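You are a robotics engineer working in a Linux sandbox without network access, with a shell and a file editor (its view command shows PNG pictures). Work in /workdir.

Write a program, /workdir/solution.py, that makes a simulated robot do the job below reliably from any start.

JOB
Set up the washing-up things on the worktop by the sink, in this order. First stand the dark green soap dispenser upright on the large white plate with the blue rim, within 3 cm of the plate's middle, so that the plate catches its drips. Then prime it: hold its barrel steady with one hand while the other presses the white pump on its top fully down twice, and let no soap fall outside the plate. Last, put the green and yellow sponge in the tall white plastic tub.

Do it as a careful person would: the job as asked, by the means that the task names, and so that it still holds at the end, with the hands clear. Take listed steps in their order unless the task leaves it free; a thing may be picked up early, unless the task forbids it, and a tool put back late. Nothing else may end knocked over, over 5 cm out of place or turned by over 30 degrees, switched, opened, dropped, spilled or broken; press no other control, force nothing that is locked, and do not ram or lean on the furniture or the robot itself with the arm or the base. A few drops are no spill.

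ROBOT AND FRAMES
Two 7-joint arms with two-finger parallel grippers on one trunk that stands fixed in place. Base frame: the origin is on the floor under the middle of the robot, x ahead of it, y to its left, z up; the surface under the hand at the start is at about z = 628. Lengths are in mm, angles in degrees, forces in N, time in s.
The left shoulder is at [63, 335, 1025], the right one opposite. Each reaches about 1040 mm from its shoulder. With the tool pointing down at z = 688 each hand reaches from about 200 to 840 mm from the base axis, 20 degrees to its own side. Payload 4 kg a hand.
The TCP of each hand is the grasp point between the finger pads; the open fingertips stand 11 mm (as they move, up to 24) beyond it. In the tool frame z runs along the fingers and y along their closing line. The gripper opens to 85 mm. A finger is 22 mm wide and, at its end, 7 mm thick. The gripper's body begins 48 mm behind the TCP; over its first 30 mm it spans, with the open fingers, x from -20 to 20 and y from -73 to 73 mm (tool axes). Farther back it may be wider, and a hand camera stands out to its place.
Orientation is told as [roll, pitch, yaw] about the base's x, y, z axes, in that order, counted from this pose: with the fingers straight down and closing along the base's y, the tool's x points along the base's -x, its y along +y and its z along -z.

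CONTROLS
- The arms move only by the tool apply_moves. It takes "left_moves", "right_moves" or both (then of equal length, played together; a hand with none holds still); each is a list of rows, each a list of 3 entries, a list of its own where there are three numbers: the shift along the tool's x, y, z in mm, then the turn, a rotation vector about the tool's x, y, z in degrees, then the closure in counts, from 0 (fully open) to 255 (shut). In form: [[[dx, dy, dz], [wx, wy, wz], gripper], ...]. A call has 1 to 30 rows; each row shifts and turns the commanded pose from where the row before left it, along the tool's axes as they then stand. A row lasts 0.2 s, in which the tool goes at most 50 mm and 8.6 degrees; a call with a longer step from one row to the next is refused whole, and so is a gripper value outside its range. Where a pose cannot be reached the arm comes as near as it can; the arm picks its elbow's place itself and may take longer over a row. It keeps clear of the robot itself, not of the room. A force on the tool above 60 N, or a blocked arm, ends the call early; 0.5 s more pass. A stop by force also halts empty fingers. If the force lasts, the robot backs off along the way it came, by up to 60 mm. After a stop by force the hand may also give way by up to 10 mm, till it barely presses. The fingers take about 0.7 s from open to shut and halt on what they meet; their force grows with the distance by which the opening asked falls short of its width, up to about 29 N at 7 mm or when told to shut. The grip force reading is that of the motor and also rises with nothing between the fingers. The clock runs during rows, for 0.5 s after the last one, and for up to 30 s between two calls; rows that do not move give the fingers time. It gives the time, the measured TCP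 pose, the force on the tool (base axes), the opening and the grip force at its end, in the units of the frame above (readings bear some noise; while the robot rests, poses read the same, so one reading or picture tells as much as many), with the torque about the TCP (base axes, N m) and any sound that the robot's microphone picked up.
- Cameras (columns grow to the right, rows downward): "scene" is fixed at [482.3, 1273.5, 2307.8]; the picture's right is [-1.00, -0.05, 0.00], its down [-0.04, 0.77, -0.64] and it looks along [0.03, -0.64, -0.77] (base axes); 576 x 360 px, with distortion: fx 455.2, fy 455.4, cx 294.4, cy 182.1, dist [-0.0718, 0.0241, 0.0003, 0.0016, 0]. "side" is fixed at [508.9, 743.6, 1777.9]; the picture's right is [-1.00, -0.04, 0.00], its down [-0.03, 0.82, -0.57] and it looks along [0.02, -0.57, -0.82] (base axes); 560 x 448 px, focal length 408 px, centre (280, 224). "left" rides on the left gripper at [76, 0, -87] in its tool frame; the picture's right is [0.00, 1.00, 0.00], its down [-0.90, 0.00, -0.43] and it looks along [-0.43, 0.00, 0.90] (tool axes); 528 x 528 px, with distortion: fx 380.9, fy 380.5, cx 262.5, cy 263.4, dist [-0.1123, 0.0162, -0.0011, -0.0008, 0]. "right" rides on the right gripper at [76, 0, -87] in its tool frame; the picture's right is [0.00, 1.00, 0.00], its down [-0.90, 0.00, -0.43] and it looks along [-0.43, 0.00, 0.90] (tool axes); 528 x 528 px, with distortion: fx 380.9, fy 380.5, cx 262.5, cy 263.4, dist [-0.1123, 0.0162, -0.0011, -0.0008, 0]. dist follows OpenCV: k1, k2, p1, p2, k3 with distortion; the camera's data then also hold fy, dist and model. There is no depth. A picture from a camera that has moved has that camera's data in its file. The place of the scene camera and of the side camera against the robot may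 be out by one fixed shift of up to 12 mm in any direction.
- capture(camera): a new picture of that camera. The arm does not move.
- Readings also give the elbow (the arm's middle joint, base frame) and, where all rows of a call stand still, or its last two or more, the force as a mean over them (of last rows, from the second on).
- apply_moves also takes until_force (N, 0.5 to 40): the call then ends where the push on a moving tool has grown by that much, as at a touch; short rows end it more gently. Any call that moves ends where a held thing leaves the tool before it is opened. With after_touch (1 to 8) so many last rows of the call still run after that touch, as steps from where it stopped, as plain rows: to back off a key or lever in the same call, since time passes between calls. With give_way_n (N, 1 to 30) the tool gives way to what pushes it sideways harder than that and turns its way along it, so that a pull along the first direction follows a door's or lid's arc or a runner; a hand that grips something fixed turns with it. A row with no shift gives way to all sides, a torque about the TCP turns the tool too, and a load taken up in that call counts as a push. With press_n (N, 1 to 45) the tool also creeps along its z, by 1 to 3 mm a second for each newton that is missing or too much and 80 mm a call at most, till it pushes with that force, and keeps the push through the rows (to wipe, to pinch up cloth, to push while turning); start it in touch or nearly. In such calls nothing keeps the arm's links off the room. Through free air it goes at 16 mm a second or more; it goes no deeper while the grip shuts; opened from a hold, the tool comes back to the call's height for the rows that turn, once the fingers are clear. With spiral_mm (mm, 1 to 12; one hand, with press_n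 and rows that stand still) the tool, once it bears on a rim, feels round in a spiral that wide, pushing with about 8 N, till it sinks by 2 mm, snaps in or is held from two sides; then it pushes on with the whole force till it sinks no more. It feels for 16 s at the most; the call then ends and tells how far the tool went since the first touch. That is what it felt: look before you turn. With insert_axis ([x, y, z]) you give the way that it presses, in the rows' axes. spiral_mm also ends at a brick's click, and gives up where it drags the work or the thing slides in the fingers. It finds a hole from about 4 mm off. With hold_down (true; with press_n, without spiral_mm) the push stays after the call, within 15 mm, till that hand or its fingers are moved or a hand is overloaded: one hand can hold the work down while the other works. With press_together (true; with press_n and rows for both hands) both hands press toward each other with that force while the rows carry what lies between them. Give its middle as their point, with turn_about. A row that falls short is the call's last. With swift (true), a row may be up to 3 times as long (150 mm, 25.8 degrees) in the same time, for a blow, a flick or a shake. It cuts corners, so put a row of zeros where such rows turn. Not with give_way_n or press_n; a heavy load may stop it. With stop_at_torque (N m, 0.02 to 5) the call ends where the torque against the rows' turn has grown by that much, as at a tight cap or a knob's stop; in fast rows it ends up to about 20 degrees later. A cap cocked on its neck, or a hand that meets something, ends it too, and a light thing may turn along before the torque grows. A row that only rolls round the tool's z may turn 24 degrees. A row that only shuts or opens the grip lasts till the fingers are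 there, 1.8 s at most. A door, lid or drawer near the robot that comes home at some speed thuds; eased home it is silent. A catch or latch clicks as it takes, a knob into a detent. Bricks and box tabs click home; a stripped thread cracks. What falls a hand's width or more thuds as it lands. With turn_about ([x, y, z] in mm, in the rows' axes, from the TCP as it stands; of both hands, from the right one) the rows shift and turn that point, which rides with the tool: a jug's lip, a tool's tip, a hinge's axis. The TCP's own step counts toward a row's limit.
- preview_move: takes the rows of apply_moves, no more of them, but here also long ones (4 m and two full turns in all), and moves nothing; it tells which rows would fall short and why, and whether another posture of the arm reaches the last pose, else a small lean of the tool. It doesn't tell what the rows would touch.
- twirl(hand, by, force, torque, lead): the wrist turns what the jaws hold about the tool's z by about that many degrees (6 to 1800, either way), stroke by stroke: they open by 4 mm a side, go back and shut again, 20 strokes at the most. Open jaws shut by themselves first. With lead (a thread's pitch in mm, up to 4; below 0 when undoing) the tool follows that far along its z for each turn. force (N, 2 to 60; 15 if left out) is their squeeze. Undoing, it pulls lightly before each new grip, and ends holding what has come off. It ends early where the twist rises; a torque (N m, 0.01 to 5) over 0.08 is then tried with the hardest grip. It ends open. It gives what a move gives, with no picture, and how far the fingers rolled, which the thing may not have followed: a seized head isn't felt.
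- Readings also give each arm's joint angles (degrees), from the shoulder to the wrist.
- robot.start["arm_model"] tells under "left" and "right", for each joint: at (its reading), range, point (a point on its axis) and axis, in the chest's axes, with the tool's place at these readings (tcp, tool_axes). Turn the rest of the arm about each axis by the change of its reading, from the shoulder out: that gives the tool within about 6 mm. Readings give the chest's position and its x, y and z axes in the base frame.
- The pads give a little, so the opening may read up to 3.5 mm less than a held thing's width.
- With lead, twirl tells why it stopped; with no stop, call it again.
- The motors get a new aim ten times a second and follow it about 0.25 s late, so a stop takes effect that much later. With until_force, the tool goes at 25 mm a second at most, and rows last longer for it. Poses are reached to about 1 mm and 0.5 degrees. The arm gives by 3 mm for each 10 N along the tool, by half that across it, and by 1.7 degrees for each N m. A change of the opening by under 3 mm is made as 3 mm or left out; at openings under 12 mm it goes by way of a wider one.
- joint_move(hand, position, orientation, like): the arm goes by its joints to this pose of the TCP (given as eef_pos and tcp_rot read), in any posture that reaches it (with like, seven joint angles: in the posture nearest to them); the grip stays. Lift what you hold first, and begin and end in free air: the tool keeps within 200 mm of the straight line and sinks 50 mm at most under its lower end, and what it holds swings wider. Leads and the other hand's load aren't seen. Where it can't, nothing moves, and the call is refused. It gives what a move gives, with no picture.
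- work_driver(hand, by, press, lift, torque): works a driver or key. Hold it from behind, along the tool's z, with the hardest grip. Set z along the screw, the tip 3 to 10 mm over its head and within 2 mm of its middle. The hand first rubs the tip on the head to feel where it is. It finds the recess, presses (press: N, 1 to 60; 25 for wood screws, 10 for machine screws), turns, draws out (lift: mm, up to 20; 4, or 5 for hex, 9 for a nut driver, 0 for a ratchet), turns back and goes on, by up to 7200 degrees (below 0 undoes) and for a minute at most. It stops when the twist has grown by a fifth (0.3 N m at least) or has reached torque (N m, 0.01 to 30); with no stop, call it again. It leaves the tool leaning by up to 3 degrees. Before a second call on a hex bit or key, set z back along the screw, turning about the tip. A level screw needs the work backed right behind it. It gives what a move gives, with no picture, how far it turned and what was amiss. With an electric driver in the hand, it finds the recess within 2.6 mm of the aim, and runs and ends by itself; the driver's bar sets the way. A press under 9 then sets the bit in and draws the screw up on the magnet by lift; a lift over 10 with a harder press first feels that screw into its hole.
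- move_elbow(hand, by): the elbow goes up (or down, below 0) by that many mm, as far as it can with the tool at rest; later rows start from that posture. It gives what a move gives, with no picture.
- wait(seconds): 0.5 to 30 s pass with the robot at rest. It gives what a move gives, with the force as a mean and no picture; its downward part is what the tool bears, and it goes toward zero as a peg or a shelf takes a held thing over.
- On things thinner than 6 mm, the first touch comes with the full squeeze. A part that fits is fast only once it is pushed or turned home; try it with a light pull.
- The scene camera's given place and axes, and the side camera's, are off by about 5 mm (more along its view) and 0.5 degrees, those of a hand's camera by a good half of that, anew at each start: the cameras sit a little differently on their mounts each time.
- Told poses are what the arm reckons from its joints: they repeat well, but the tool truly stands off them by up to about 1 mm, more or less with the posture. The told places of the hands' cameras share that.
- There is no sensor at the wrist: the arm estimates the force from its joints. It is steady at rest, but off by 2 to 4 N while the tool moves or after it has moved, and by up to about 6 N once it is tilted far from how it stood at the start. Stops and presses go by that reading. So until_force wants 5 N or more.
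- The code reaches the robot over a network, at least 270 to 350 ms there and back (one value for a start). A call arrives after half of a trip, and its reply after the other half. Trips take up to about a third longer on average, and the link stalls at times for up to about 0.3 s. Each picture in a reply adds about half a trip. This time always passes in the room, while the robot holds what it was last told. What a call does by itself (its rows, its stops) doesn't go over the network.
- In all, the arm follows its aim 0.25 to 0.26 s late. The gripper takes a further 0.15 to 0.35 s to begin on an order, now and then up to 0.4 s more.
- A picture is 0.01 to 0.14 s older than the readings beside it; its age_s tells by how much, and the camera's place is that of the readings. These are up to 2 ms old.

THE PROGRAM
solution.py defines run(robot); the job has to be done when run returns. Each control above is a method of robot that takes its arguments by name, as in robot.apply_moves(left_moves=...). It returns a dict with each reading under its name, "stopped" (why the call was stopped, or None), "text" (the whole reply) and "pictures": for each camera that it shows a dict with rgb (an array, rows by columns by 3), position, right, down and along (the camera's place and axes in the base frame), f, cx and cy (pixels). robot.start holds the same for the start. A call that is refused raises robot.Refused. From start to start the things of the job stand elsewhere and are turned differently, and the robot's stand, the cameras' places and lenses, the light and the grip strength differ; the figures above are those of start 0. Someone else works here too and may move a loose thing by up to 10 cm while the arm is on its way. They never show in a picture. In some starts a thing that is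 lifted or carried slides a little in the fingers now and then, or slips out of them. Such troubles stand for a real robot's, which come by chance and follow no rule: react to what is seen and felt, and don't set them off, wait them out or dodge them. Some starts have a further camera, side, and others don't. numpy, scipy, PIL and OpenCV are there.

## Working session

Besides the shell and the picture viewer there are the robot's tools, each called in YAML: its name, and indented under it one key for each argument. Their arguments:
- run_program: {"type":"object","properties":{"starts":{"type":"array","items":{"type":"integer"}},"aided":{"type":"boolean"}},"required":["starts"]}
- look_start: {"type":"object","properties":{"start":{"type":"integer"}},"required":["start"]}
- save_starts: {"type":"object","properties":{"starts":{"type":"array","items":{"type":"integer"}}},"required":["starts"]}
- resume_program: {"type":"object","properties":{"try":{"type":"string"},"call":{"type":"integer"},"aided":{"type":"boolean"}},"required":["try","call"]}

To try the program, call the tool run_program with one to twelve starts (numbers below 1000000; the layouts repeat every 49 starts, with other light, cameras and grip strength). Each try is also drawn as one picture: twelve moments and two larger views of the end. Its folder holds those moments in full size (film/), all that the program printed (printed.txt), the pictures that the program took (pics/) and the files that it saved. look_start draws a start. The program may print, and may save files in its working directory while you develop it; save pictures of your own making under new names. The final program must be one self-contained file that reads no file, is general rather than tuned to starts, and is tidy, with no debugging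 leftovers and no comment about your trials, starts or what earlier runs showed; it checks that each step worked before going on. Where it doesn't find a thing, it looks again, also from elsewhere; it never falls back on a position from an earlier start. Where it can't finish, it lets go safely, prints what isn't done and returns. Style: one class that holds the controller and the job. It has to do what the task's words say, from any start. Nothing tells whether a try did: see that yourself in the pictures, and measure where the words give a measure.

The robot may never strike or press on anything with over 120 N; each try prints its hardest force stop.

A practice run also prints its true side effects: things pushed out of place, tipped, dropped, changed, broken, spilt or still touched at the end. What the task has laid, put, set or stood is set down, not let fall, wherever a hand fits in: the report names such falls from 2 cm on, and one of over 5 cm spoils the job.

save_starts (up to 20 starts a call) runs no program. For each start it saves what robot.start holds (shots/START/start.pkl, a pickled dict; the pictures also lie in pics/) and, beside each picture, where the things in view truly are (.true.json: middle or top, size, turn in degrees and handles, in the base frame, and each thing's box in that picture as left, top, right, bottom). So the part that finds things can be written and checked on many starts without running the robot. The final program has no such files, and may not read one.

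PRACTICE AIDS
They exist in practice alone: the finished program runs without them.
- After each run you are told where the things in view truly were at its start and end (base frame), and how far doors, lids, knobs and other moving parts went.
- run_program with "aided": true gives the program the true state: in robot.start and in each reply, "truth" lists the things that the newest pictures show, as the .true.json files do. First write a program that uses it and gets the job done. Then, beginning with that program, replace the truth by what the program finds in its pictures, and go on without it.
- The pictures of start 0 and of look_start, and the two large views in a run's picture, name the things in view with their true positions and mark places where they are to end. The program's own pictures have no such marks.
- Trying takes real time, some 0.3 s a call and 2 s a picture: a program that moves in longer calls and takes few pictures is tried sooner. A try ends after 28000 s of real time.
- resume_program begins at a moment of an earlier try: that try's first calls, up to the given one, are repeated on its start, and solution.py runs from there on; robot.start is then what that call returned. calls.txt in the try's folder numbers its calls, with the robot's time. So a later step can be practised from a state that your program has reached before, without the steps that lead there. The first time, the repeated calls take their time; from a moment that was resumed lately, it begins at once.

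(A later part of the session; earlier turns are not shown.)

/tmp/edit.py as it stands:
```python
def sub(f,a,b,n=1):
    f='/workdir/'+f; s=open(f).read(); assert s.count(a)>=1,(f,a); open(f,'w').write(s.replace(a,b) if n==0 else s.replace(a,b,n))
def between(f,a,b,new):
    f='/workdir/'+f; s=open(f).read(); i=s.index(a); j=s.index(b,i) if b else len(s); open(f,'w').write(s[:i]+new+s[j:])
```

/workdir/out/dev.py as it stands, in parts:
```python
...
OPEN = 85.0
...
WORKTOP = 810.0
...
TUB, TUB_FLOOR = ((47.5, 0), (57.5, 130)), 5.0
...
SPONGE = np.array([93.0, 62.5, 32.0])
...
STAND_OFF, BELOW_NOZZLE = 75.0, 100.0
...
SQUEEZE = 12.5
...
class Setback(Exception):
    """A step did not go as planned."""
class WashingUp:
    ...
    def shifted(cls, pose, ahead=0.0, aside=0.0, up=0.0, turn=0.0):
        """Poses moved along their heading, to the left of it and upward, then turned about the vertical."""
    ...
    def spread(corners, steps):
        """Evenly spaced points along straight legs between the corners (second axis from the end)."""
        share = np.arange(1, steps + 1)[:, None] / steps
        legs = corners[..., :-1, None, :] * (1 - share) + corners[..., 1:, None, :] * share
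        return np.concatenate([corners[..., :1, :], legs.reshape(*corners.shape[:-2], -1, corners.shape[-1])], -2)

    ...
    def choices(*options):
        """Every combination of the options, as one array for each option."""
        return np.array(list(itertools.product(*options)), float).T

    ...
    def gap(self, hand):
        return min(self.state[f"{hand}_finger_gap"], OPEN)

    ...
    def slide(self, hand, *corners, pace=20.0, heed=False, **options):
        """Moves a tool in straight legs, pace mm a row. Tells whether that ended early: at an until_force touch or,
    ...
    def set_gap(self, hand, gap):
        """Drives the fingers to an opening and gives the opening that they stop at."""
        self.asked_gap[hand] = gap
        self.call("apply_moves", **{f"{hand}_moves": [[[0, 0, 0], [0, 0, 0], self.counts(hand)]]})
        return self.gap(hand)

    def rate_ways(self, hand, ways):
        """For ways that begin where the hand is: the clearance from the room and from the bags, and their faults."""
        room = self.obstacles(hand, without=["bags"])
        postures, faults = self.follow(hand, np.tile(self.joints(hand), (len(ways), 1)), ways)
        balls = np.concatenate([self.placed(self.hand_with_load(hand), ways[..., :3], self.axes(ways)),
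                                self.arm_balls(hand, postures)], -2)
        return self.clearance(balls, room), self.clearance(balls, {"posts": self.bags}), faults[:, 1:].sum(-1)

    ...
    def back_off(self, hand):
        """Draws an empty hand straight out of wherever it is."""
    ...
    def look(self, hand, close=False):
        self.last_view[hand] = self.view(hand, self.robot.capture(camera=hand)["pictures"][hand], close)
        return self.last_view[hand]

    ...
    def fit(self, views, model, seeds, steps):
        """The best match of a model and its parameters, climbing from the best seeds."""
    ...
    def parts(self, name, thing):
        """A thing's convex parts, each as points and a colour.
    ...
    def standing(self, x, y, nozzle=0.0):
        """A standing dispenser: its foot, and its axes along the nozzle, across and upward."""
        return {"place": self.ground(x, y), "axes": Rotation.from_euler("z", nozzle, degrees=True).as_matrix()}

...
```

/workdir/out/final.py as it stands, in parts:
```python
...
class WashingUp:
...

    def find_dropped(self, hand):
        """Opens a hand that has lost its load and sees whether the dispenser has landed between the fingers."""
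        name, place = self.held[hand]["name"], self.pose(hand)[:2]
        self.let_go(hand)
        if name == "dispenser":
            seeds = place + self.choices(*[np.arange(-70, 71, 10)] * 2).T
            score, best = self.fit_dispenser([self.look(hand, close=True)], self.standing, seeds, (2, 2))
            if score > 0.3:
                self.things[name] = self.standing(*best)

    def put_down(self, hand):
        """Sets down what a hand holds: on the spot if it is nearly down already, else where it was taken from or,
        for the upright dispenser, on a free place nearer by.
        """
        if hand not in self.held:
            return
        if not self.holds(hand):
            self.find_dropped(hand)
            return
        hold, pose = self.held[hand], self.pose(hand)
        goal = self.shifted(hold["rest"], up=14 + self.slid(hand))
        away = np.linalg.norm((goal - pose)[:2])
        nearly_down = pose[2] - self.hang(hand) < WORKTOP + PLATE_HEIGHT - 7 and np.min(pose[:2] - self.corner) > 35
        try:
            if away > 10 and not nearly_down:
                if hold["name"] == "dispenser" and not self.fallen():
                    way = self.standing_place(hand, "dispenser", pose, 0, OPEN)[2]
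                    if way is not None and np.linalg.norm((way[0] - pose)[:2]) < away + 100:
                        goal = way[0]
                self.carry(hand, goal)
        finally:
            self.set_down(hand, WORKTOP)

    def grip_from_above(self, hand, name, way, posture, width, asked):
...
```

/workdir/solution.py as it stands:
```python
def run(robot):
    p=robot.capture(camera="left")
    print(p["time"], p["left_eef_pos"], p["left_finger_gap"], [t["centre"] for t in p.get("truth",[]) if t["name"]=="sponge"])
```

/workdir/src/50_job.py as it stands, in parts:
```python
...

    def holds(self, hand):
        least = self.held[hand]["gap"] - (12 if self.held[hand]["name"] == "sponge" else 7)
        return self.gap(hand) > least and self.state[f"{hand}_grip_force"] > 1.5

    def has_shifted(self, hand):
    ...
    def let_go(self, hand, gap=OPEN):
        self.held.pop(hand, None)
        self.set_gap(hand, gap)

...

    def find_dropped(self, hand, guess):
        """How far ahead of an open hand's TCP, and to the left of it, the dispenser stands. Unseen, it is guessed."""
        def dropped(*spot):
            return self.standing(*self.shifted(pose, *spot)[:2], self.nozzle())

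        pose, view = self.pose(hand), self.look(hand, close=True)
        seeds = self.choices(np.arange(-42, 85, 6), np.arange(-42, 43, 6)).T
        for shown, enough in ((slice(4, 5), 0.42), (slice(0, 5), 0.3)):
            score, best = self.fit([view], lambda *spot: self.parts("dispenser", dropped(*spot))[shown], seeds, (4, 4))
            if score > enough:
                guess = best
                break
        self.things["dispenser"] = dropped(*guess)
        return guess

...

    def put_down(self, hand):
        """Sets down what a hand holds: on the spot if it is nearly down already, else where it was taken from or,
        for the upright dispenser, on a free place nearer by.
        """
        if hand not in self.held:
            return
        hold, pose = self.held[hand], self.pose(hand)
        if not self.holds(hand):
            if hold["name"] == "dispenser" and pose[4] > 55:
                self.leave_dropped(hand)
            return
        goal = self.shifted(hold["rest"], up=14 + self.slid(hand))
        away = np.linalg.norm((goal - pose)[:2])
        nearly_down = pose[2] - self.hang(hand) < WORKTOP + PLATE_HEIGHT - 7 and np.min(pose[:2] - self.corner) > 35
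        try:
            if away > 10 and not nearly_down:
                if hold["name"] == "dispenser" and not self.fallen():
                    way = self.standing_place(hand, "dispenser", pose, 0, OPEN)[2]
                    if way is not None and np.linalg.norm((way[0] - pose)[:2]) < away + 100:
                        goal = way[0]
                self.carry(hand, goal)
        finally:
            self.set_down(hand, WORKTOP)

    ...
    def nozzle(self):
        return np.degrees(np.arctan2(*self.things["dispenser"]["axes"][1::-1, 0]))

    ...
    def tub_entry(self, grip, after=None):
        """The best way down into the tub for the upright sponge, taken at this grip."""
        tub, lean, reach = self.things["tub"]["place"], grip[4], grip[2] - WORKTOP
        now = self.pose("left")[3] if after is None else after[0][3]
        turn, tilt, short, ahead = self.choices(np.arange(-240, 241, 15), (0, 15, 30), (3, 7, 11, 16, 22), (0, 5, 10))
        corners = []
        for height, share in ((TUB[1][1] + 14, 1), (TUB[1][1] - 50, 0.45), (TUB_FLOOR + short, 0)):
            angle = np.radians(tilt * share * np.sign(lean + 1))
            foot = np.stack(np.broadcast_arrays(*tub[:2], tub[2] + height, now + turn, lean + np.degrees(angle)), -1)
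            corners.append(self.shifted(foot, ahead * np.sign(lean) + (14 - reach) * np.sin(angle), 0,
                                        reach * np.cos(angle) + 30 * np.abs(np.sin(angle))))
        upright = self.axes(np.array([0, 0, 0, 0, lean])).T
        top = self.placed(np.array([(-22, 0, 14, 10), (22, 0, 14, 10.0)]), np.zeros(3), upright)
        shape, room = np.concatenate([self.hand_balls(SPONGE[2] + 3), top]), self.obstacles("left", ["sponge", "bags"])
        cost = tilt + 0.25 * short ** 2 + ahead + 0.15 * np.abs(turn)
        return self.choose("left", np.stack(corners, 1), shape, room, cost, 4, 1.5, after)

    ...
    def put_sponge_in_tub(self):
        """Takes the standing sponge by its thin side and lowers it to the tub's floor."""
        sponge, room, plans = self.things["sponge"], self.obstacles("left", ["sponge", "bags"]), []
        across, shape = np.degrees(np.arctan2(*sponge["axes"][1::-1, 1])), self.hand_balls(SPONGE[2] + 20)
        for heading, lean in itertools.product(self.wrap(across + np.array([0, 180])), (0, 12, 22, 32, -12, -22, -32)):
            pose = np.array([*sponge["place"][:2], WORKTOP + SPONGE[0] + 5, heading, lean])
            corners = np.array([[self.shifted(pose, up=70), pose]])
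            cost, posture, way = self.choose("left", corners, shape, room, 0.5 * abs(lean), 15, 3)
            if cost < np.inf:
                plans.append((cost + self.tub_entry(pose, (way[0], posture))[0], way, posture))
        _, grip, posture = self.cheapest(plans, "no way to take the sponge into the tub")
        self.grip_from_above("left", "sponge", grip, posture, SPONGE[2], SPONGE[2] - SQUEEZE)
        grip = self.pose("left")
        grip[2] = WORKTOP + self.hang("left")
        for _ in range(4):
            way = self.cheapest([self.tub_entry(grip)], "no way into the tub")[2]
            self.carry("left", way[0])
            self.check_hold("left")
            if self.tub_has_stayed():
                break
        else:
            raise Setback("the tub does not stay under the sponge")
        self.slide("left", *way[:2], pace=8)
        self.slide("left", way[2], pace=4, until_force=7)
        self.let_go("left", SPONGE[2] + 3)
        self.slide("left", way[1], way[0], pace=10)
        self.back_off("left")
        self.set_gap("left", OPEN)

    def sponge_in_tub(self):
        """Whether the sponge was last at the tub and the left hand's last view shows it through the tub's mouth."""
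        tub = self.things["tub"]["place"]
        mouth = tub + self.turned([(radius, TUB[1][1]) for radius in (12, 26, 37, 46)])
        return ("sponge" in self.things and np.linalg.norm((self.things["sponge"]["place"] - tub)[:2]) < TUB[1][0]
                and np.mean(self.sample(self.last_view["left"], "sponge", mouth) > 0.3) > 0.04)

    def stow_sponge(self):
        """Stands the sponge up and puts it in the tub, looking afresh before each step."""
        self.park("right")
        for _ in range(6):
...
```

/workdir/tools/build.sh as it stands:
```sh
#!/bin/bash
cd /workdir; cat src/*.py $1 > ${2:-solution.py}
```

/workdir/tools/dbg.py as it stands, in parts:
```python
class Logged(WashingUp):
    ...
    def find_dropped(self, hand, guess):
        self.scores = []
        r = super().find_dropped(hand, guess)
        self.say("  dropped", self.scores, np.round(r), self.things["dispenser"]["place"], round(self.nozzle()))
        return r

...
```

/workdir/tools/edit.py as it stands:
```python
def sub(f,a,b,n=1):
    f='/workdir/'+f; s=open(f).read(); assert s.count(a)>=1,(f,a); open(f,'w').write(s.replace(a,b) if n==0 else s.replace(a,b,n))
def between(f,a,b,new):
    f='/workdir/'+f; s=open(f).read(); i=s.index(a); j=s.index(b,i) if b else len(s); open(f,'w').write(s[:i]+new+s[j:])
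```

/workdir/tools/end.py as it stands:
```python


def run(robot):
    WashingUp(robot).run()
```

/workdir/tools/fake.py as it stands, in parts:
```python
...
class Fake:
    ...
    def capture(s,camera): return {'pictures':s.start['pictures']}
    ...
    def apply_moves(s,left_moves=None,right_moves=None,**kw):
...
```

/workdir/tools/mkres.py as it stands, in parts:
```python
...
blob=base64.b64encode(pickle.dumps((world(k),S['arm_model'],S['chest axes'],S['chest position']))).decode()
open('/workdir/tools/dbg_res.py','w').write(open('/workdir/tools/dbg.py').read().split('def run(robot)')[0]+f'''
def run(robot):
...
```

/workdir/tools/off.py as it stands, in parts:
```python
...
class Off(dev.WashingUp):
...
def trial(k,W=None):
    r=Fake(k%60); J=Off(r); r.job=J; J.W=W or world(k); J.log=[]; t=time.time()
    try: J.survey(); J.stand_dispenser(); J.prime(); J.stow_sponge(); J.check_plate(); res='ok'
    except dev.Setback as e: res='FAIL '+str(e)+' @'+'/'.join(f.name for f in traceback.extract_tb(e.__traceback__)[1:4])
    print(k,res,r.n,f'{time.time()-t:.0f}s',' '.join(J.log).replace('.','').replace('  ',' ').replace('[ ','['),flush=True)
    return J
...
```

```bash
cd /workdir; cat > tools/x_cling.py <<'EOF'
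import numpy as np
def run(robot):
    def show(tag, r):
        p=robot.capture(camera="left")
        print(tag, r["time"], r["left_eef_pos"], r["left_tcp_rot"], r["left_finger_gap"], r["left_grip_force"], [t["centre"] for t in p.get("truth",[]) if t["name"]=="sponge"])
    def mv(tag, d, g, n=1, w=(0,0,0), quiet=False):
        r=robot.apply_moves(left_moves=[[list(np.array(d)/n),list(np.array(w)/n),g]]*n)
        if not quiet: show(tag,r)
    STEPS
EOF
sed 's/STEPS/mv("straight at once",(0,0,-74),150,8)/' tools/x_cling.py > solution.py
```

```text
(no output)
```

resume_program:
  try: "042_start75"
  call: 217
  aided: true

```text
start 75: the program ran to its end; ended at 453 s after 2 calls; force stops 0; side effects: none; picture: runs/045_start75/film.png
truly, at the start (base frame, mm): dish soap dispenser middle [771.0, -149.0, 875.0], turned -114.0 degrees; dinner plate middle [528.0, 401.0, 824.0], turned -80.0 degrees; soap pump middle [762.0, -145.0, 965.0], slid to -0.0 (shut 0.0, open 14.0); sponge middle [291.0, 323.0, 826.0]; white tub middle [675.0, 150.0, 875.0], turned 178.0 degrees; sink tap spout middle [692.0, -512.0, 1154.0], turned to 0.0 degrees (shut 0.0, open 60.0); muddy lime middle [382.0, 110.0, 829.0], turned -90.0 degrees; muddy lime middle [332.0, 50.0, 828.0], turned -90.0 degrees
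truly, at the end (base frame, mm): dish soap dispenser middle [525.0, 400.0, 879.0], turned -165.0 degrees; dinner plate middle [528.0, 401.0, 824.0], turned -80.0 degrees; soap pump middle [523.0, 409.0, 969.0], slid to -0.0 (shut 0.0, open 14.0); sponge middle [675.0, 150.0, 861.0]; white tub middle [675.0, 150.0, 875.0], turned 178.0 degrees; tall glass middle [612.0, 19.0, 868.0], turned -90.0 degrees; bag of chayote middle [745.0, -70.0, 1234.0], turned -90.0 degrees; muddy lime middle [382.0, 110.0, 829.0], turned -90.0 degrees; muddy lime middle [332.0, 50.0, 828.0], turned -90.0 degrees; sink tap spout middle [692.0, -512.0, 1154.0], turned to 0.0 degrees (shut 0.0, open 60.0); bag of lemons middle [744.0, -248.0, 1236.0], turned -90.0 degrees
truly, parts that move: soap pump slides from 0 (shut) to 14 (open) mm: -0 at the start, -0 to -0 on the way, -0 at the end; sink tap spout turns from 0 (shut) to 60 (open) degrees: 0 at the start, 0 to 0 on the way, 0 at the end; top window-side drawer slides from 0 (shut) to 360 (open) mm: -0 at the start, -0 to -0 on the way, -0 at the end
straight at once 452.9 [674.2, 150.8, 994.6] [0.1, 0.0, 177.9] 34.9 0.0 [[675.0, 150.0, 861.0]]
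```

```bash
cd /workdir; sed 's/STEPS/mv("slanted",(-7,-1,-74),150,8,(0,6.5,0)); mv("on",(-2,0,-68),150,7,(0,8,0)); mv("open",(0,0,0),0)/' tools/x_cling.py > solution.py; ls runs/042_start75 | head -8; sed -n 217,218p runs/042_start75/calls.txt
```

```text
calls.txt
film
film.png
look01.pkl
look02.pkl
look03.pkl
look04.pkl
look05.pkl
217 450.5 s apply_moves
218 454.3 s apply_moves
```

resume_program:
  try: "042_start75"
  call: 217
  aided: true

```text
start 75: the program ran to its end; ended at 458 s after 6 calls; force stops 0; side effects: sponge is still touched; picture: runs/046_start75/film.png
truly, at the start (base frame, mm): dish soap dispenser middle [771.0, -149.0, 875.0], turned -114.0 degrees; dinner plate middle [528.0, 401.0, 824.0], turned -80.0 degrees; soap pump middle [762.0, -145.0, 965.0], slid to -0.0 (shut 0.0, open 14.0); sponge middle [291.0, 323.0, 826.0]; white tub middle [675.0, 150.0, 875.0], turned 178.0 degrees; sink tap spout middle [692.0, -512.0, 1154.0], turned to 0.0 degrees (shut 0.0, open 60.0); muddy lime middle [382.0, 110.0, 829.0], turned -90.0 degrees; muddy lime middle [332.0, 50.0, 828.0], turned -90.0 degrees
truly, at the end (base frame, mm): dish soap dispenser middle [525.0, 400.0, 879.0], turned -165.0 degrees; dinner plate middle [528.0, 401.0, 824.0], turned -80.0 degrees; soap pump middle [523.0, 409.0, 969.0], slid to -0.0 (shut 0.0, open 14.0); sponge middle [661.0, 130.0, 1009.0]; white tub middle [675.0, 150.0, 875.0], turned 178.0 degrees; tall glass middle [612.0, 19.0, 868.0], turned -90.0 degrees; bag of chayote middle [745.0, -70.0, 1234.0], turned -90.0 degrees; muddy lime middle [382.0, 110.0, 829.0], turned -90.0 degrees; sink tap spout middle [692.0, -512.0, 1154.0], turned to 0.0 degrees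 (shut 0.0, open 60.0); muddy lime middle [332.0, 50.0, 828.0], turned -90.0 degrees; bag of lemons middle [744.0, -248.0, 1236.0], turned -90.0 degrees
truly, parts that move: soap pump slides from 0 (shut) to 14 (open) mm: -0 at the start, -0 to -0 on the way, -0 at the end; sink tap spout turns from 0 (shut) to 60 (open) degrees: 0 at the start, 0 to 0 on the way, 0 at the end; top window-side drawer slides from 0 (shut) to 360 (open) mm: -0 at the start, -0 to -0 on the way, -0 at the end
slanted 452.9 [663.6, 151.9, 994.4] [0.1, 6.1, 177.8] 34.9 0.2 [[670.0, 157.0, 930.0]]
on 455.5 [650.5, 152.9, 1060.4] [0.2, 14.1, 177.9] 34.9 0.1 [[665.0, 155.0, 998.0]]
open 457.7 [650.5, 153.0, 1060.3] [0.2, 14.0, 177.9] 84.8 0.0 [[661.0, 131.0, 1009.0]]
```

```bash
cd /workdir; sed 's/STEPS/mv("slanted",(-7,-1,-74),150,8,(0,6.5,0)); mv("squeeze",(0,0,0),197); mv("down",(0,1,74),197,18,(0,-6.5,0)); mv("release",(0,0,0),150); mv("up20",(0,0,-20),150,3,quiet=True); mv("slanted",(-8,-1,-54),150,6,(0,6.5,0)); mv("squeeze",(0,0,0),197)/' tools/x_cling.py > solution.py
```

```text
(no output)
```

resume_program:
  try: "042_start75"
  call: 217
  aided: true

```text
start 75: the program ran to its end; ended at 468 s after 13 calls; force stops 0; side effects: none; picture: runs/047_start75/film.png
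truly, at the start (base frame, mm): dish soap dispenser middle [771.0, -149.0, 875.0], turned -114.0 degrees; dinner plate middle [528.0, 401.0, 824.0], turned -80.0 degrees; soap pump middle [762.0, -145.0, 965.0], slid to -0.0 (shut 0.0, open 14.0); sponge middle [291.0, 323.0, 826.0]; white tub middle [675.0, 150.0, 875.0], turned 178.0 degrees; sink tap spout middle [692.0, -512.0, 1154.0], turned to 0.0 degrees (shut 0.0, open 60.0); muddy lime middle [382.0, 110.0, 829.0], turned -90.0 degrees; muddy lime middle [332.0, 50.0, 828.0], turned -90.0 degrees
truly, at the end (base frame, mm): dish soap dispenser middle [525.0, 400.0, 879.0], turned -165.0 degrees; dinner plate middle [528.0, 401.0, 824.0], turned -80.0 degrees; soap pump middle [523.0, 409.0, 969.0], slid to -0.0 (shut 0.0, open 14.0); sponge middle [668.0, 160.0, 861.0]; white tub middle [675.0, 150.0, 875.0], turned 178.0 degrees; tall glass middle [612.0, 19.0, 868.0], turned -90.0 degrees; bag of chayote middle [745.0, -70.0, 1234.0], turned -90.0 degrees; muddy lime middle [382.0, 110.0, 829.0], turned -90.0 degrees; muddy lime middle [332.0, 50.0, 828.0], turned -90.0 degrees; sink tap spout middle [692.0, -512.0, 1154.0], turned to 0.0 degrees (shut 0.0, open 60.0); bag of lemons middle [744.0, -248.0, 1236.0], turned -90.0 degrees
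truly, parts that move: soap pump slides from 0 (shut) to 14 (open) mm: -0 at the start, -0 to -0 on the way, -0 at the end; sink tap spout turns from 0 (shut) to 60 (open) degrees: 0 at the start, 0 to 0 on the way, 0 at the end; top window-side drawer slides from 0 (shut) to 360 (open) mm: -0 at the start, -0 to -0 on the way, -0 at the end
slanted 452.9 [663.6, 151.9, 994.4] [0.1, 6.1, 177.8] 34.9 0.2 [[670.0, 157.0, 930.0]]
squeeze 454.9 [663.4, 152.1, 994.1] [0.2, 6.3, 177.9] 18.1 3.1 [[671.0, 157.0, 928.0]]
down 459.7 [667.5, 149.5, 921.4] [0.0, 0.1, 177.5] 18.1 2.9 [[668.0, 156.0, 858.0]]
release 461.7 [667.5, 149.6, 919.8] [0.2, -0.3, 178.0] 35.3 0.1 [[668.0, 156.0, 862.0]]
slanted 465.4 [657.0, 151.4, 993.8] [0.2, 6.4, 177.7] 35.3 0.0 [[668.0, 160.0, 861.0]]
squeeze 467.2 [657.1, 151.6, 994.0] [0.3, 6.4, 177.7] 19.1 0.1 [[668.0, 160.0, 861.0]]
```

```bash
cd /workdir/tools; cat > e.py <<'EOF'
from edit import *
between('src/50_job.py','    def find_dropped(self, hand, guess):','    def put_down(self, hand):','''    def find_dropped(self, hand):
        """How far ahead of an open hand's TCP, and to the left of it, the dropped dispenser stands.

        If it is not seen, it is taken to be as deep in the hand as it can be.
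        """
        def dropped(*spot):
            return self.standing(*self.shifted(pose, *spot)[:2], self.nozzle())

        pose, view, found = self.pose(hand), self.look(hand, close=True), (-45, 0)
        seeds = self.choices(np.arange(-42, 61, 6), np.arange(-42, 43, 6)).T
        for shown, enough in ((slice(4, 5), 0.42), (slice(0, 5), 0.3)):
            score, best = self.fit([view], lambda *spot: self.parts("dispenser", dropped(*spot))[shown], seeds, (4, 4))
            if score > enough:
                found = best
                break
        self.things["dispenser"] = dropped(*found)
        return found

    def leave_dropped(self, hand):
        """Frees a hand from whose side grip the dispenser has dropped, and which may still stand between the fingers.

        They go round its middle and below its nozzle before they draw back, so as not to drag it along.
        On the way back the hand leans less if the elbow could not fold far enough otherwise.
        """
        self.let_go(hand)
        (ahead, aside), pose = self.find_dropped(hand), self.pose(hand)
        low = self.shifted(pose, 0, aside * (ahead < 25), min(WORKTOP + BELOW_NOZZLE - pose[2], 0))
        self.slide(hand, low, pace=4, until_force=8)
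        ends = self.shifted(low, min(ahead, 25) - STAND_OFF) - np.outer(range(0, 41, 5), (0, 0, 0, 0, 1))
        faults = self.rate_ways(hand, self.spread(np.stack(np.broadcast_arrays(self.pose(hand), ends), 1), 12))[2]
        self.slide(hand, ends[faults.argmin()], pace=8)

''')
sub('src/50_job.py','''        self.slide("left", *way[:2], pace=8)
        self.slide("left", way[2], pace=4, until_force=7)
        self.let_go("left", SPONGE[2] + 3)
        self.slide("left", way[1], way[0], pace=10)
        self.back_off("left")
        self.set_gap("left", OPEN)
''','''        self.slide("left", *way[:2], pace=8)
        self.leave_in_tub(way)
        self.slide("left", way[0], pace=10)
        self.back_off("left")
        self.set_gap("left", OPEN)

    def leave_in_tub(self, way):
        """Sets the sponge on the tub's floor, and does so again if a squeeze shows that it clings to a finger."""
        for _ in range(4):
            self.slide("left", way[2], pace=4, until_force=7)
            self.let_go("left", SPONGE[2] + 3)
            self.slide("left", self.shifted(self.pose("left"), up=20), way[1], pace=10)
            self.set_gap("left", SPONGE[2] - SQUEEZE)
            if not self.squeezes("left"):
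                return
        raise Setback("the sponge does not come off the fingers")
''')
sub('src/50_job.py','''    def holds(self, hand):
        least = self.held[hand]["gap"] - (12 if self.held[hand]["name"] == "sponge" else 7)
        return self.gap(hand) > least and self.state[f"{hand}_grip_force"] > 1.5
''','''    def squeezes(self, hand):
        return self.state[f"{hand}_grip_force"] > 1.5

    def holds(self, hand):
        hold = self.held[hand]
        return self.gap(hand) > hold["gap"] - (12 if hold["name"] == "sponge" else 7) and self.squeezes(hand)
''')
for f in ('tools/dbg.py','tools/dbg_drop.py'):
    sub(f,'def find_dropped(self, hand, guess)','def find_dropped(self, hand)'); sub(f,'find_dropped(hand, guess)','find_dropped(hand)')
EOF
python e.py; cd ..; awk 'length>120' src/*.py; tools/build.sh "" out/dev.py; 
# how far do empty fingers' grip-force readings go after a set_gap?
cat $(find runs -name trace.txt) | grep "set_gap/call l" | grep -vE "take_hold|prime/set_gap" | grep -oE " g [0-9.]+ [0-9.]+" | awk '{if($3>m)m=$3; n++; if($3>0.5)k++} END{print n,k,m}'; cat $(find runs -name trace.txt) | grep "set_gap/call l" | grep -vE "take_hold|prime/set_gap" | grep -E " g [0-9.]+ (0\.[6-9]|[1-9])" | sed -E 's/ q \[[^]]*\]//' | cut -c1-150 | head
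```

```text
239  0.3
```

```bash
cd /workdir; sed -n 1,60p tools/off.py; tail -3 out/off.txt | cut -c1-200; nproc
```

```text
"""offline check of the planning on the true layouts"""
import sys,os,time,traceback; sys.path[:0]=['/workdir/tools','/workdir/out']
import numpy as np; np.set_printoptions(precision=0,suppress=True,linewidth=150)
from scipy.spatial.transform import Rotation
from fake import Fake; from lay import layout; import dev, pickle
def world(s):
    T=layout(s); limes=[t for k,t in T.items() if isinstance(k,tuple)]
    lime=max((t['centre'] for t in limes),key=lambda c:c[0])
    corner=np.array(lime[:2])-(170,245)+(1.5,4)
    for n,r in (('dish brush',(99,606)),('opened fish sauce bottle',(469,706)),('mung bean jar',(459,826)),('bag of chayote',(494,-24)),('rice bowl',(514,-236))):
        if n in T: corner=np.array(T[n]['centre'][:2])-r
    corner=np.array({31:(300,-95),37:(300,-46),21:(300,-46),1:(251,-96),9:(301,-146),32:(251,-96)}.get(s,corner),float)
    if 'sink tap spout' in T: corner=np.array(T['sink tap spout']['pivot'][:2])-(499,-421)
    W={}
    for n,k in (('plate','dinner plate'),('tub','white tub'),('glass','tall glass')):
        if k in T: W[n]={'place':np.array([*T[k]['centre'][:2],810.])}
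    W['bowl']={'place':np.array([*(corner+(516,-235)),814.])}
    d=T['dish soap dispenser']; W['dispenser']={'place':np.array([*d['centre'][:2],814.]),'axes':Rotation.from_euler('z',d['yaw']-90,degrees=True).as_matrix()}
    c=np.array(T['sponge']['corners']); e=max((c[1]-c[0],c[2]-c[1]),key=np.linalg.norm)
    W['sponge']={'place':np.array([*T['sponge']['centre'][:2],826.]),'axes':Rotation.from_euler('z',np.arctan2(e[1],e[0])).as_matrix()}
    l=np.array(lime[:2]) if len(limes)>1 or 'glass' not in W else W['glass']['place'][:2]+(-230,91)
    W.setdefault('glass',{'place':np.array([*(l-(-230,91)),810.])})
    cl=[(*(corner+p),r,810,850) for p,r in ((l-corner,23),(l-corner-(50,60),23),((107,510),27),((102,554),26),((99,606),26))]
    return corner,W,cl
class Off(dev.WashingUp):
    def look(s,hand,close=False): s.last_view[hand]=None
    def view(s,h,p): return None
    def find_corner(s,v): s.corner=s.W[0]; s.bags=list(np.add(dev.BAGS,(*s.corner,0,810,810))); return True
    def find_clutter(s,v): s.clutter=s.W[2]
    def find(s,name,v):
        if name not in s.things and name in s.W[1]: s.things[name]=s.W[1][name]
        return True
    def find_on_plate(s,v): return s.things['dispenser']
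    def fit(s,v,m,seeds,st): return 1.0,np.array(seeds[0])
    def set_gap(s,h,g):
        r=super().set_gap(h,g)
        if s.want: s.robot.s[h+'_finger_gap']=s.want; s.robot.hold[h]=s.want; s.want=None; return s.gap(h)
        s.robot.hold[h]=0; s.robot.s[h+'_finger_gap']=g; return g
    want=None
    def holds(s,h): return True
    def check_hold(s,h): s.held[h]["checked"]=s.gap(h); return True
    def sponge_in_tub(s): return np.linalg.norm((s.things['sponge']['place']-s.things['tub']['place'])[:2])<50
    def take_hold(s,h,n,a,w):
        s.want=w; super().take_hold(h,n,a,w); s.log.append(f'{n[:1]}{s.pose(h)[3:]}')
    def let_go(s,h,g=85.):
        n=s.held[h]["name"]; t=s.things[n]['place']; p=s.bag_push(s.placed(s.hand_with_load(h),*s.tool(h)))
        s.log.append(f'>{s.pose(h)[3:]}'+(f'z{t[2]-855:.0f},d{np.linalg.norm((s.pose(h)-s.held[h]["rest"])[:2]):.0f}' if n=='sponge' else f'o{np.linalg.norm((t-s.things["plate"]["place"])[:2]):.0f}')+(f'BAG{p:.0f}' if p>8 else '')); super().let_go(h,g)
    def slide(s,h,*c,**k):
        if 'until_force' in k and h=='right': c=[s.shifted(c[0],up=5)]
        super().slide(h,*c,**k); return False
    def press_pump(s): s.strokes+=1; s.log.append(f'P{s.pose("left")[3:]}' if s.strokes==1 else '')
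def trial(k,W=None):
    r=Fake(k%60); J=Off(r); r.job=J; J.W=W or world(k); J.log=[]; t=time.time()
    try: J.survey(); J.stand_dispenser(); J.prime(); J.stow_sponge(); J.check_plate(); res='ok'
    except dev.Setback as e: res='FAIL '+str(e)+' @'+'/'.join(f.name for f in traceback.extract_tb(e.__traceback__)[1:4])
    print(k,res,r.n,f'{time.time()-t:.0f}s',' '.join(J.log).replace('.','').replace('  ',' ').replace('[ ','['),flush=True)
    return J
if __name__=='__main__':
  for k in (list(map(int,sys.argv[1:])) or range(49)): trial(k)
46 FAIL no way to grip the dispenser @stand_dispenser 12 1s 
47 FAIL no clear way for the arm @stow_sponge/stand_sponge/carry 71 7s dis[15 80] >[40 80] dis[-65  0] >[40 -0] dis[55 70] P[0 0] >[55 70] spo[153 -10]
48 ok 77 5s dis[15 80] >[40 80] dis[80 70] P[0 0] >[80 70] spo[29 -20] >[870 30 70] spo[120 -0] >[908  0  0]
2
```

```bash
cd /workdir; sed -i 's/    def holds(s,h): return True/    def holds(s,h): return True\n    def squeezes(s,h): return False/' tools/off.py; (OMP_NUM_THREADS=1 python tools/off.py $(seq 0 24) > out/off_a.txt 2>&1 & OMP_NUM_THREADS=1 python tools/off.py $(seq 25 48) > out/off_b.txt 2>&1; wait); cat out/off_a.txt out/off_b.txt | awk '{print $2}' | sort | uniq -c; grep -hv " ok " out/off_a.txt out/off_b.txt | cut -c1-200; tools/build.sh tools/end.py; cp solution.py out/final_v4.py; python -m pyflakes solution.py 2>/dev/null; md5sum solution.py; grep -nE "open\(|pickle|truth" solution.py
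```

```text
      1 FAIL
     48 ok
37 FAIL the left hand did not get through (it fell short) @stow_sponge/put_sponge_in_tub/leave_in_tub 93 10s d[-24 80] >[57 80]o14 d[-99 -0] >[42 -0]o14 d[57 80] P[0 0] >[57 80]o14 s[91 48] >[111 -42]
3bd7a954f7a55d6f5481cf702b073d05  solution.py
```

```bash
cd /workdir; cp out/off_a.txt out/off1.txt; cat out/off_b.txt >> out/off1.txt; cd tools; cat > e.py <<'EOF'
from edit import *
sub('src/50_job.py','''        corners = []
        for height, share in ((TUB[1][1] + 14, 1), (TUB[1][1] - 50, 0.45), (TUB_FLOOR + short, 0)):
''','''        corners, rim, floor = [], TUB[1][1], TUB_FLOOR + short
        for height, share in ((rim + 14, 1), (rim - 50, 0.45), (floor + 18, 0), (floor, 0)):
''')
sub('src/50_job.py','''            self.slide("left", way[2], pace=4, until_force=7)
            self.let_go("left", SPONGE[2] + 3)
            self.slide("left", self.shifted(self.pose("left"), up=20), way[1], pace=10)
''','''            self.slide("left", *way[2:], pace=4, until_force=7)
            self.let_go("left", SPONGE[2] + 3)
            self.slide("left", *way[2:0:-1] if self.pose("left")[2] < way[2, 2] else way[1:2], pace=10)
''')
EOF
python e.py; cd ..; tools/build.sh "" out/dev.py; (OMP_NUM_THREADS=1 python tools/off.py $(seq 0 24) > out/off_a.txt 2>&1 & OMP_NUM_THREADS=1 python tools/off.py $(seq 25 48) > out/off_b.txt 2>&1; wait); cat out/off_a.txt out/off_b.txt > out/off2.txt; awk '{print $2}' out/off2.txt | sort | uniq -c; diff <(sed -E 's/^([0-9]+) (\S+) .*P\[/\1 \2 /' out/off1.txt) <(sed -E 's/^([0-9]+) (\S+) .*P\[/\1 \2 /' out/off2.txt) | grep '^[<>]' | sort -k2,2n -s | cut -c1-150
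```

```text
     49 ok
< 0 ok 0 0] >[42 70]o0 s[3 -20] >[63 70]z2,d194 s[-27 12] >[-27 12]z9,d238
> 0 ok 0 0] >[42 70]o0 s[3 -20] >[63 70]z2,d194 s[-27 12] >[-27 12]z10,d238
< 3 ok 0 0] >[84 70]o0 s[-80 -38] >[-100  52]z2,d108 s[-10 12] >[-10 12]z9,d441
> 3 ok 0 0] >[84 70]o0 s[-80 -38] >[-100  52]z2,d108 s[-10 12] >[-10 12]z10,d441
< 4 ok 0 0] >[69 70]o0 s[-145  48] >[-105 -42]z2,d30 s[-15  0] >[-15  0]z9,d390
> 4 ok 0 0] >[69 70]o0 s[-145  48] >[-105 -42]z2,d30 s[-15  0] >[-15 -0]z10,d390
< 5 ok 0 0] >[87 70]o3 s[69 -20] >[89 70]z2,d29 s[-1 12] >[-1 12]z9,d431
> 5 ok 0 0] >[87 70]o3 s[69 -20] >[89 70]z2,d29 s[-1 12] >[-1 12]z10,d431
< 6 ok 0 0] >[51 70]o0 s[-1 -38] >[79 52]z2,d27 s[-11 12] >[-11 12]z9,d448
> 6 ok 0 0] >[51 70]o0 s[-1 -38] >[79 52]z2,d27 s[-11 12] >[-11 12]z10,d448
< 7 ok 0 0] >[48 70]o0 s[-77 -20] >[-97 70]z2,d78 s[-7 -22] >[143 -22]z9,d446
> 7 ok 0 0] >[48 70]o0 s[-77 -20] >[-97 70]z2,d78 s[-7 -32] >[143 -32]z14,d451
< 8 ok 0 0] >[57 70]o0 s[-127  48] >[-127 -42]z2,d36 s[-37 12] >[-37 12]z9,d231
> 8 ok 0 0] >[57 70]o0 s[-127  48] >[-127 -42]z2,d36 s[-37 22] >[-22 22]z10,d236
< 9 ok 0 0] >[33 70]o0 s[9 -38] >[69 52]z2,d20 s[-21 -22] >[129 -22]z9,d480
> 9 ok 0 0] >[33 70]o0 s[9 -38] >[69 52]z2,d20 s[-21 -32] >[114 -32]z14,d484
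< 10 ok 0 0] >[48 70]o0 s[-77 -20] >[-97 70]z2,d78 s[-7 22] >[-7 22]z9,d405
> 10 ok 0 0] >[48 70]o0 s[-77 -20] >[-97 70]z2,d78 s[-7 22] >[-7 22]z10,d405
< 11 ok 0 0] >[51 70]o0 s[-113 -38] >[-113  52]z2,d62 s[-23  0] >[-23  0]z9,d294
> 11 ok 0 0] >[51 70]o0 s[-113 -38] >[-113  52]z2,d62 s[-23  0] >[-23  0]z10,d294
< 12 ok 0 0] >[54 70]o0 s[87 -20] >[67 70]z2,d29 s[-23 22] >[-23 22]z9,d255
> 12 ok 0 0] >[54 70]o0 s[87 -20] >[67 70]z2,d29 s[-23 22] >[-23 22]z10,d255
< 13 ok 0 0] >[51 70]o0 s[5 -20] >[-95 70]z2,d90 s[-5 12] >[-5 12]z9,d359
> 13 ok 0 0] >[51 70]o0 s[5 -20] >[-95 70]z2,d90 s[-5 12] >[-5 12]z10,d359
< 14 ok 0 0] >[12 70]o0 s[-138  48] >[-98 -42]z2,d34 s[-8 0] >[-8 0]z9,d393
> 14 ok 0 0] >[12 70]o0 s[-138  48] >[-98 -42]z2,d34 s[-8 0] >[-8 -0]z10,d393
< 15 ok -0 10] >[42 70]o6 s[3 -20] >[-117  70]z2,d57 s[-27 -22] >[138 -22]z9,d443
> 15 ok -0 10] >[42 70]o6 s[3 -20] >[-117  70]z2,d57 s[-27 -22] >[138 -22]z10,d443
< 16 ok 0 0] >[48 70]o0 s[23 -38] >[63 52]z2,d24 s[-27  0] >[-27  0]z9,d369
> 16 ok 0 0] >[48 70]o0 s[23 -38] >[63 52]z2,d24 s[-27  0] >[-27 -0]z10,d369
< 17 ok -0 10] >[15 70]o0 s[-82 -38] >[-102  52]z2,d84 s[-12 12] >[-12 12]z9,d446
> 17 ok -0 10] >[15 70]o0 s[-82 -38] >[-102  52]z2,d84 s[-12 12] >[-12 12]z10,d446
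< 18 ok 0 0] >[-15 70]o0 s[-87 -20] >[-107  70]z2,d164 s[-17 12] >[-17 12]z9,d425
> 18 ok 0 0] >[-15 70]o0 s[-87 -20] >[-107  70]z2,d164 s[-17 12] >[-17 12]z10,d425
< 19 ok 0 10] >[57 70]o0 s[-52 -20] >[-112  70]z2,d37 s[-22 12] >[-22 12]z9,d430
> 19 ok 0 10] >[57 70]o0 s[-52 -20] >[-112  70]z2,d37 s[-22 12] >[-22 12]z10,d430
< 21 ok 0 20] >[48 70]o0 s[-96 -20] >[-96 70]z2,d29 s[-6 22] >[-6 22]z9,d381
> 21 ok 0 20] >[48 70]o0 s[-96 -20] >[-96 70]z2,d29 s[-6 22] >[-6 22]z10,d381
< 24 ok 0 10] >[48 70]o0 s[-57 -38] >[-77 52]z2,d34 s[13 22] >[-17 22]z9,d415
> 24 ok 0 10] >[48 70]o0 s[-57 -38] >[-77 52]z2,d34 s[13 22] >[-17 22]z10,d415
< 25 ok 0 0] >[66 70]o0 s[93 48] >[73 -42]z2,d55 s[-17 -12] >[118 -12]z9,d444
> 25 ok 0 0] >[66 70]o0 s[93 48] >[73 -42]z2,d55 s[-17 -22] >[133 -22]z10,d450
< 26 ok 0 0] >[57 70]o0 s[-93 48] >[-93 -42]z2,d109 s[-3 0] >[-3 0]z9,d332
> 26 ok 0 0] >[57 70]o0 s[-93 48] >[-93 -42]z2,d109 s[-3 0] >[-3 0]z10,d332
< 27 ok 0 0] >[48 70]o0 s[129 -20] >[49 70]z2,d23 s[-41 22] >[-41 22]z9,d247
> 27 ok 0 0] >[48 70]o0 s[129 -20] >[49 70]z2,d23 s[-41 22] >[-41 22]z10,d247
< 29 ok 0 0] >[51 70]o0 s[119 -20] >[59 70]z2,d25 s[-31 12] >[-31 12]z9,d231
> 29 ok 0 0] >[51 70]o0 s[119 -20] >[59 70]z2,d25 s[-31 22] >[-31 22]z10,d236
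< 30 ok 0 0] >[6 70]o0 s[-106 -38] >[-106  52]z2,d60 s[-16 12] >[-16 12]z9,d427
> 30 ok 0 0] >[6 70]o0 s[-106 -38] >[-106  52]z2,d60 s[-16 22] >[-16 22]z10,d437
< 31 ok 0 0] >[45 70]o0 s[-117 -20] >[-117  70]z2,d29 s[-27 -32] >[123 -32]z17,d471BAG23
> 31 ok 0 0] >[45 70]o0 s[-117 -20] >[-117  70]z2,d29 s[-27 -32] >[138 -32]z14,d477BAG23
< 32 ok 0 0] >[-6 70]o0 s[159 48] >[79 -42]z2,d29 s[-11 12] >[-11 12]z9,d468
> 32 ok 0 0] >[-6 70]o0 s[159 48] >[79 -42]z2,d29 s[-11 12] >[-11 12]z10,d468
< 33 ok 0 0] >[57 70]o0 s[110 -38] >[110 52]z2,d34 s[20 0] >[20 0]z9,d399
> 33 ok 0 0] >[57 70]o0 s[110 -38] >[110 52]z2,d34 s[20 0] >[20 -0]z10,d399
< 34 ok 0 0] >[54 70]o0 s[16 -20] >[76 70]z2,d25 s[-14  0] >[-14  0]z9,d376
> 34 ok 0 0] >[54 70]o0 s[16 -20] >[76 70]z2,d25 s[-14  0] >[-14 -0]z10,d376
< 35 ok 0 0] >[36 70]o0 s[-74 -20] >[-114  70]z2,d27 s[-24 22] >[-24 22]z9,d409
> 35 ok 0 0] >[36 70]o0 s[-74 -20] >[-114  70]z2,d27 s[-24 22] >[-24 22]z10,d409
< 36 ok 0 0] >[48 70]o0 s[-79 -38] >[-99 52]z2,d120 s[-9 22] >[-9 22]z9,d453
> 36 ok 0 0] >[48 70]o0 s[-79 -38] >[-99 52]z2,d120 s[-9 22] >[-9 22]z10,d448
< 37 FAIL 0 0] >[57 80]o14 s[91 48] >[111 -42]z2,d35 s[-159 -22] >[171 -22]z9,d360BAG38
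> 37 ok 0 0] >[57 80]o14 s[91 48] >[111 -42]z2,d35 s[-159 -32] >[156 -32]z14,d365BAG22
< 38 ok 0 0] >[36 70]o0 s[23 -20] >[83 70]z2,d29 s[-7 0] >[-7 0]z9,d384
> 38 ok 0 0] >[36 70]o0 s[23 -20] >[83 70]z2,d29 s[-7 0] >[-7 -0]z10,d384
< 39 ok 0 0] >[39 70]o0 s[-12 -20] >[-72 70]z2,d59 s[18 12] >[18 12]z9,d249
> 39 ok 0 0] >[39 70]o0 s[-12 -20] >[-72 70]z2,d59 s[18 12] >[18 12]z10,d249
< 40 ok 0 0] >[54 70]o0 s[-10 -20] >[70 70]z2,d189 s[-20  0] >[-20  0]z9,d173
> 40 ok 0 0] >[54 70]o0 s[-10 -20] >[70 70]z2,d189 s[-20  0] >[-20  0]z10,d173
< 41 ok 0 0] >[54 70]o0 s[-85 -38] >[-105  52]z2,d53 s[-15 12] >[-15 12]z9,d454
> 41 ok 0 0] >[54 70]o0 s[-85 -38] >[-105  52]z2,d53 s[-15 12] >[-15 12]z10,d454
< 42 ok 0 0] >[57 70]o0 s[35 -20] >[-105  70]z2,d11 s[-15 12] >[-15 12]z9,d382
> 42 ok 0 0] >[57 70]o0 s[35 -20] >[-105  70]z2,d11 s[-15 12] >[-15 12]z10,d382
< 43 ok 0 20] >[45 70]o0 s[8 -38] >[88 52]z2,d27 s[-2 12] >[-17 12]z9,d410
> 43 ok 0 20] >[45 70]o0 s[8 -38] >[88 52]z2,d27 s[-2 12] >[-17 12]z10,d405
< 44 ok 0 0] >[99 70]o0 s[-84 -20] >[-144  70]z2,d182 s[-54  0] >[-54  0]z9,d469
> 44 ok 0 0] >[99 70]o0 s[-84 -20] >[-144  70]z2,d182 s[-54 12] >[-24 12]z10,d471
< 45 ok 0 0] >[51 70]o0 s[-117 -20] >[-117  70]z2,d114 s[-27 22] >[-27 22]z9,d432
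> 45 ok 0 0] >[51 70]o0 s[-117 -20] >[-117  70]z2,d114 s[-27 22] >[-27 22]z10,d432
< 46 ok 0 0] >[42 70]o0 s[-78 -20] >[-98 70]z2,d104 s[-8 -32] >[112 -32]z13,d408BAG17
> 46 ok 0 0] >[42 70]o0 s[-78 -20] >[-98 70]z2,d104 s[-8 -32] >[112 -32]z14,d408BAG17
< 48 ok 0 0] >[81 70]o0 s[29 -20] >[69 70]z2,d27 s[-21 12] >[-21 12]z9,d225
> 48 ok 0 0] >[81 70]o0 s[29 -20] >[69 70]z2,d27 s[-21 12] >[-21 12]z10,d225
```

```bash
cd /workdir/tools; cat > e.py <<'EOF'
from edit import *
sub('src/50_job.py','''        corners, rim, floor = [], TUB[1][1], TUB_FLOOR + short
        for height, share in ((rim + 14, 1), (rim - 50, 0.45), (floor + 18, 0), (floor, 0)):
''','''        corners = []
        for height, share in ((TUB[1][1] + 14, 1), (TUB[1][1] - 50, 0.45), (TUB_FLOOR + short, 0)):
''')
between('src/50_job.py','    def leave_in_tub(self, way):','    def sponge_in_tub(self):','''    def leave_in_tub(self, way):
        """Sets the sponge on the tub's floor and lifts the fingers off it.

        If a squeeze then shows that it clings to one of them, that is done again, and they go straight up at first.
        """
        for rise in (0, 20, 20, 20):
            self.slide("left", way[2], pace=4, until_force=7)
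            self.let_go("left", SPONGE[2] + 3)
            self.slide("left", self.shifted(self.pose("left"), up=rise), way[1], pace=10)
            self.set_gap("left", SPONGE[2] - SQUEEZE)
            if not self.squeezes("left"):
                return
        raise Setback("the sponge does not come off the fingers")

''')
EOF
python e.py; cd ..; awk 'length>120' src/*.py; tools/build.sh "" out/dev.py; (OMP_NUM_THREADS=1 python tools/off.py $(seq 0 24) > out/off_a.txt 2>&1 & OMP_NUM_THREADS=1 python tools/off.py $(seq 25 48) > out/off_b.txt 2>&1; wait); cat out/off_a.txt out/off_b.txt > out/off2.txt; awk '{print $2}' out/off2.txt | sort | uniq -c; tools/build.sh tools/end.py; cp solution.py out/final_v4.py; md5sum solution.py; grep -nE "open\(|pickle|truth" solution.py; diff out/final_v3.py solution.py | grep -c '^[<>]'
```

```text
      1 FAIL
     48 ok
3b66109fc50b602aba1fe178b4eb3d83  solution.py
90
```

```bash
cd /workdir; grep -v " ok " out/off2.txt | cut -c1-220; cat tools/fake.py | sed -n 1,60p; cp out/final_v3.py out/dev.py; python - <<'EOF'
import sys; sys.path.insert(0,'/workdir/tools')
import off
off.Off.look=lambda s,h,close=False: s.last_view.__setitem__(h,None)
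off.trial(37)
EOF
tools/build.sh "" out/dev.py
```

```text
37 FAIL the left hand did not get through (it fell short) @stow_sponge/put_sponge_in_tub/leave_in_tub 93 9s d[-24 80] >[57 80]o14 d[-99 -0] >[42 -0]o14 d[57 80] P[0 0] >[57 80]o14 s[91 48] >[111 -42]z2,d35 s[-159 -22] >[
import pickle,numpy as np
from scipy.spatial.transform import Rotation
class Fake:
    """kinematic stand-in for the robot, for checking plans offline"""
    class Refused(Exception): pass
    def __init__(s,start):
        s.start=pickle.load(open(f'/workdir/shots/{start}/start.pkl','rb')); s.s=dict(s.start); s.job=None; s.n=0; s.hold={'left':0,'right':0}; s.s['stopped']=None
    def setq(s,h,q):
        p,R=s.job.forward(s.job.arms[h],np.array(q))[:2]
        s.s=dict(s.s); s.s[h+'_joint angles']=list(q); s.s[h+'_eef_pos']=list(p)
        s.s[h+'_tcp_rot']=list(Rotation.from_matrix(R@np.diag([-1.,1,-1])).as_euler('xyz',degrees=True))
    def joint_move(s,hand,position,orientation,like): s.n+=1; s.setq(hand,like); return s.s
    def capture(s,camera): return {'pictures':s.start['pictures']}
    def wait(s,seconds): return s.s
    def apply_moves(s,left_moves=None,right_moves=None,**kw):
        s.n+=1
        h='left' if left_moves else 'right'; q=np.array(s.s[h+'_joint angles']); J=s.job
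        p,R=J.forward(J.arms[h],q)[:2]; lim=J.arms[h]['range']
        for d,w,g in left_moves or right_moves:
            assert np.linalg.norm(d)<=50 and np.linalg.norm(w)<=8.6,(d,w)
            p=p+R@d; R=R@Rotation.from_rotvec(w,degrees=True).as_matrix()
            pose=np.array([*p,np.degrees(np.arctan2(R[0,1],-R[1,1])),np.degrees(np.arctan2(R[2,0],-R[2,2]))])
            q=np.clip(J.settle(h,q,pose,4)[0],lim[:,0],lim[:,1])
        s.setq(h,q); s.s[h+'_finger_gap']=max(s.hold[h],float(np.interp(g,(0,100,180,255),(85,52,24.8,0))))
        return s.s
37 ok 95 7s d[-24 80] >[57 80]o14 d[-99 -0] >[42 -0]o14 d[57 80] P[0 0] >[57 80]o14 s[91 48] >[111 -42]z2,d35 s[-159 -22] >[171 -22]z9,d360BAG38
```

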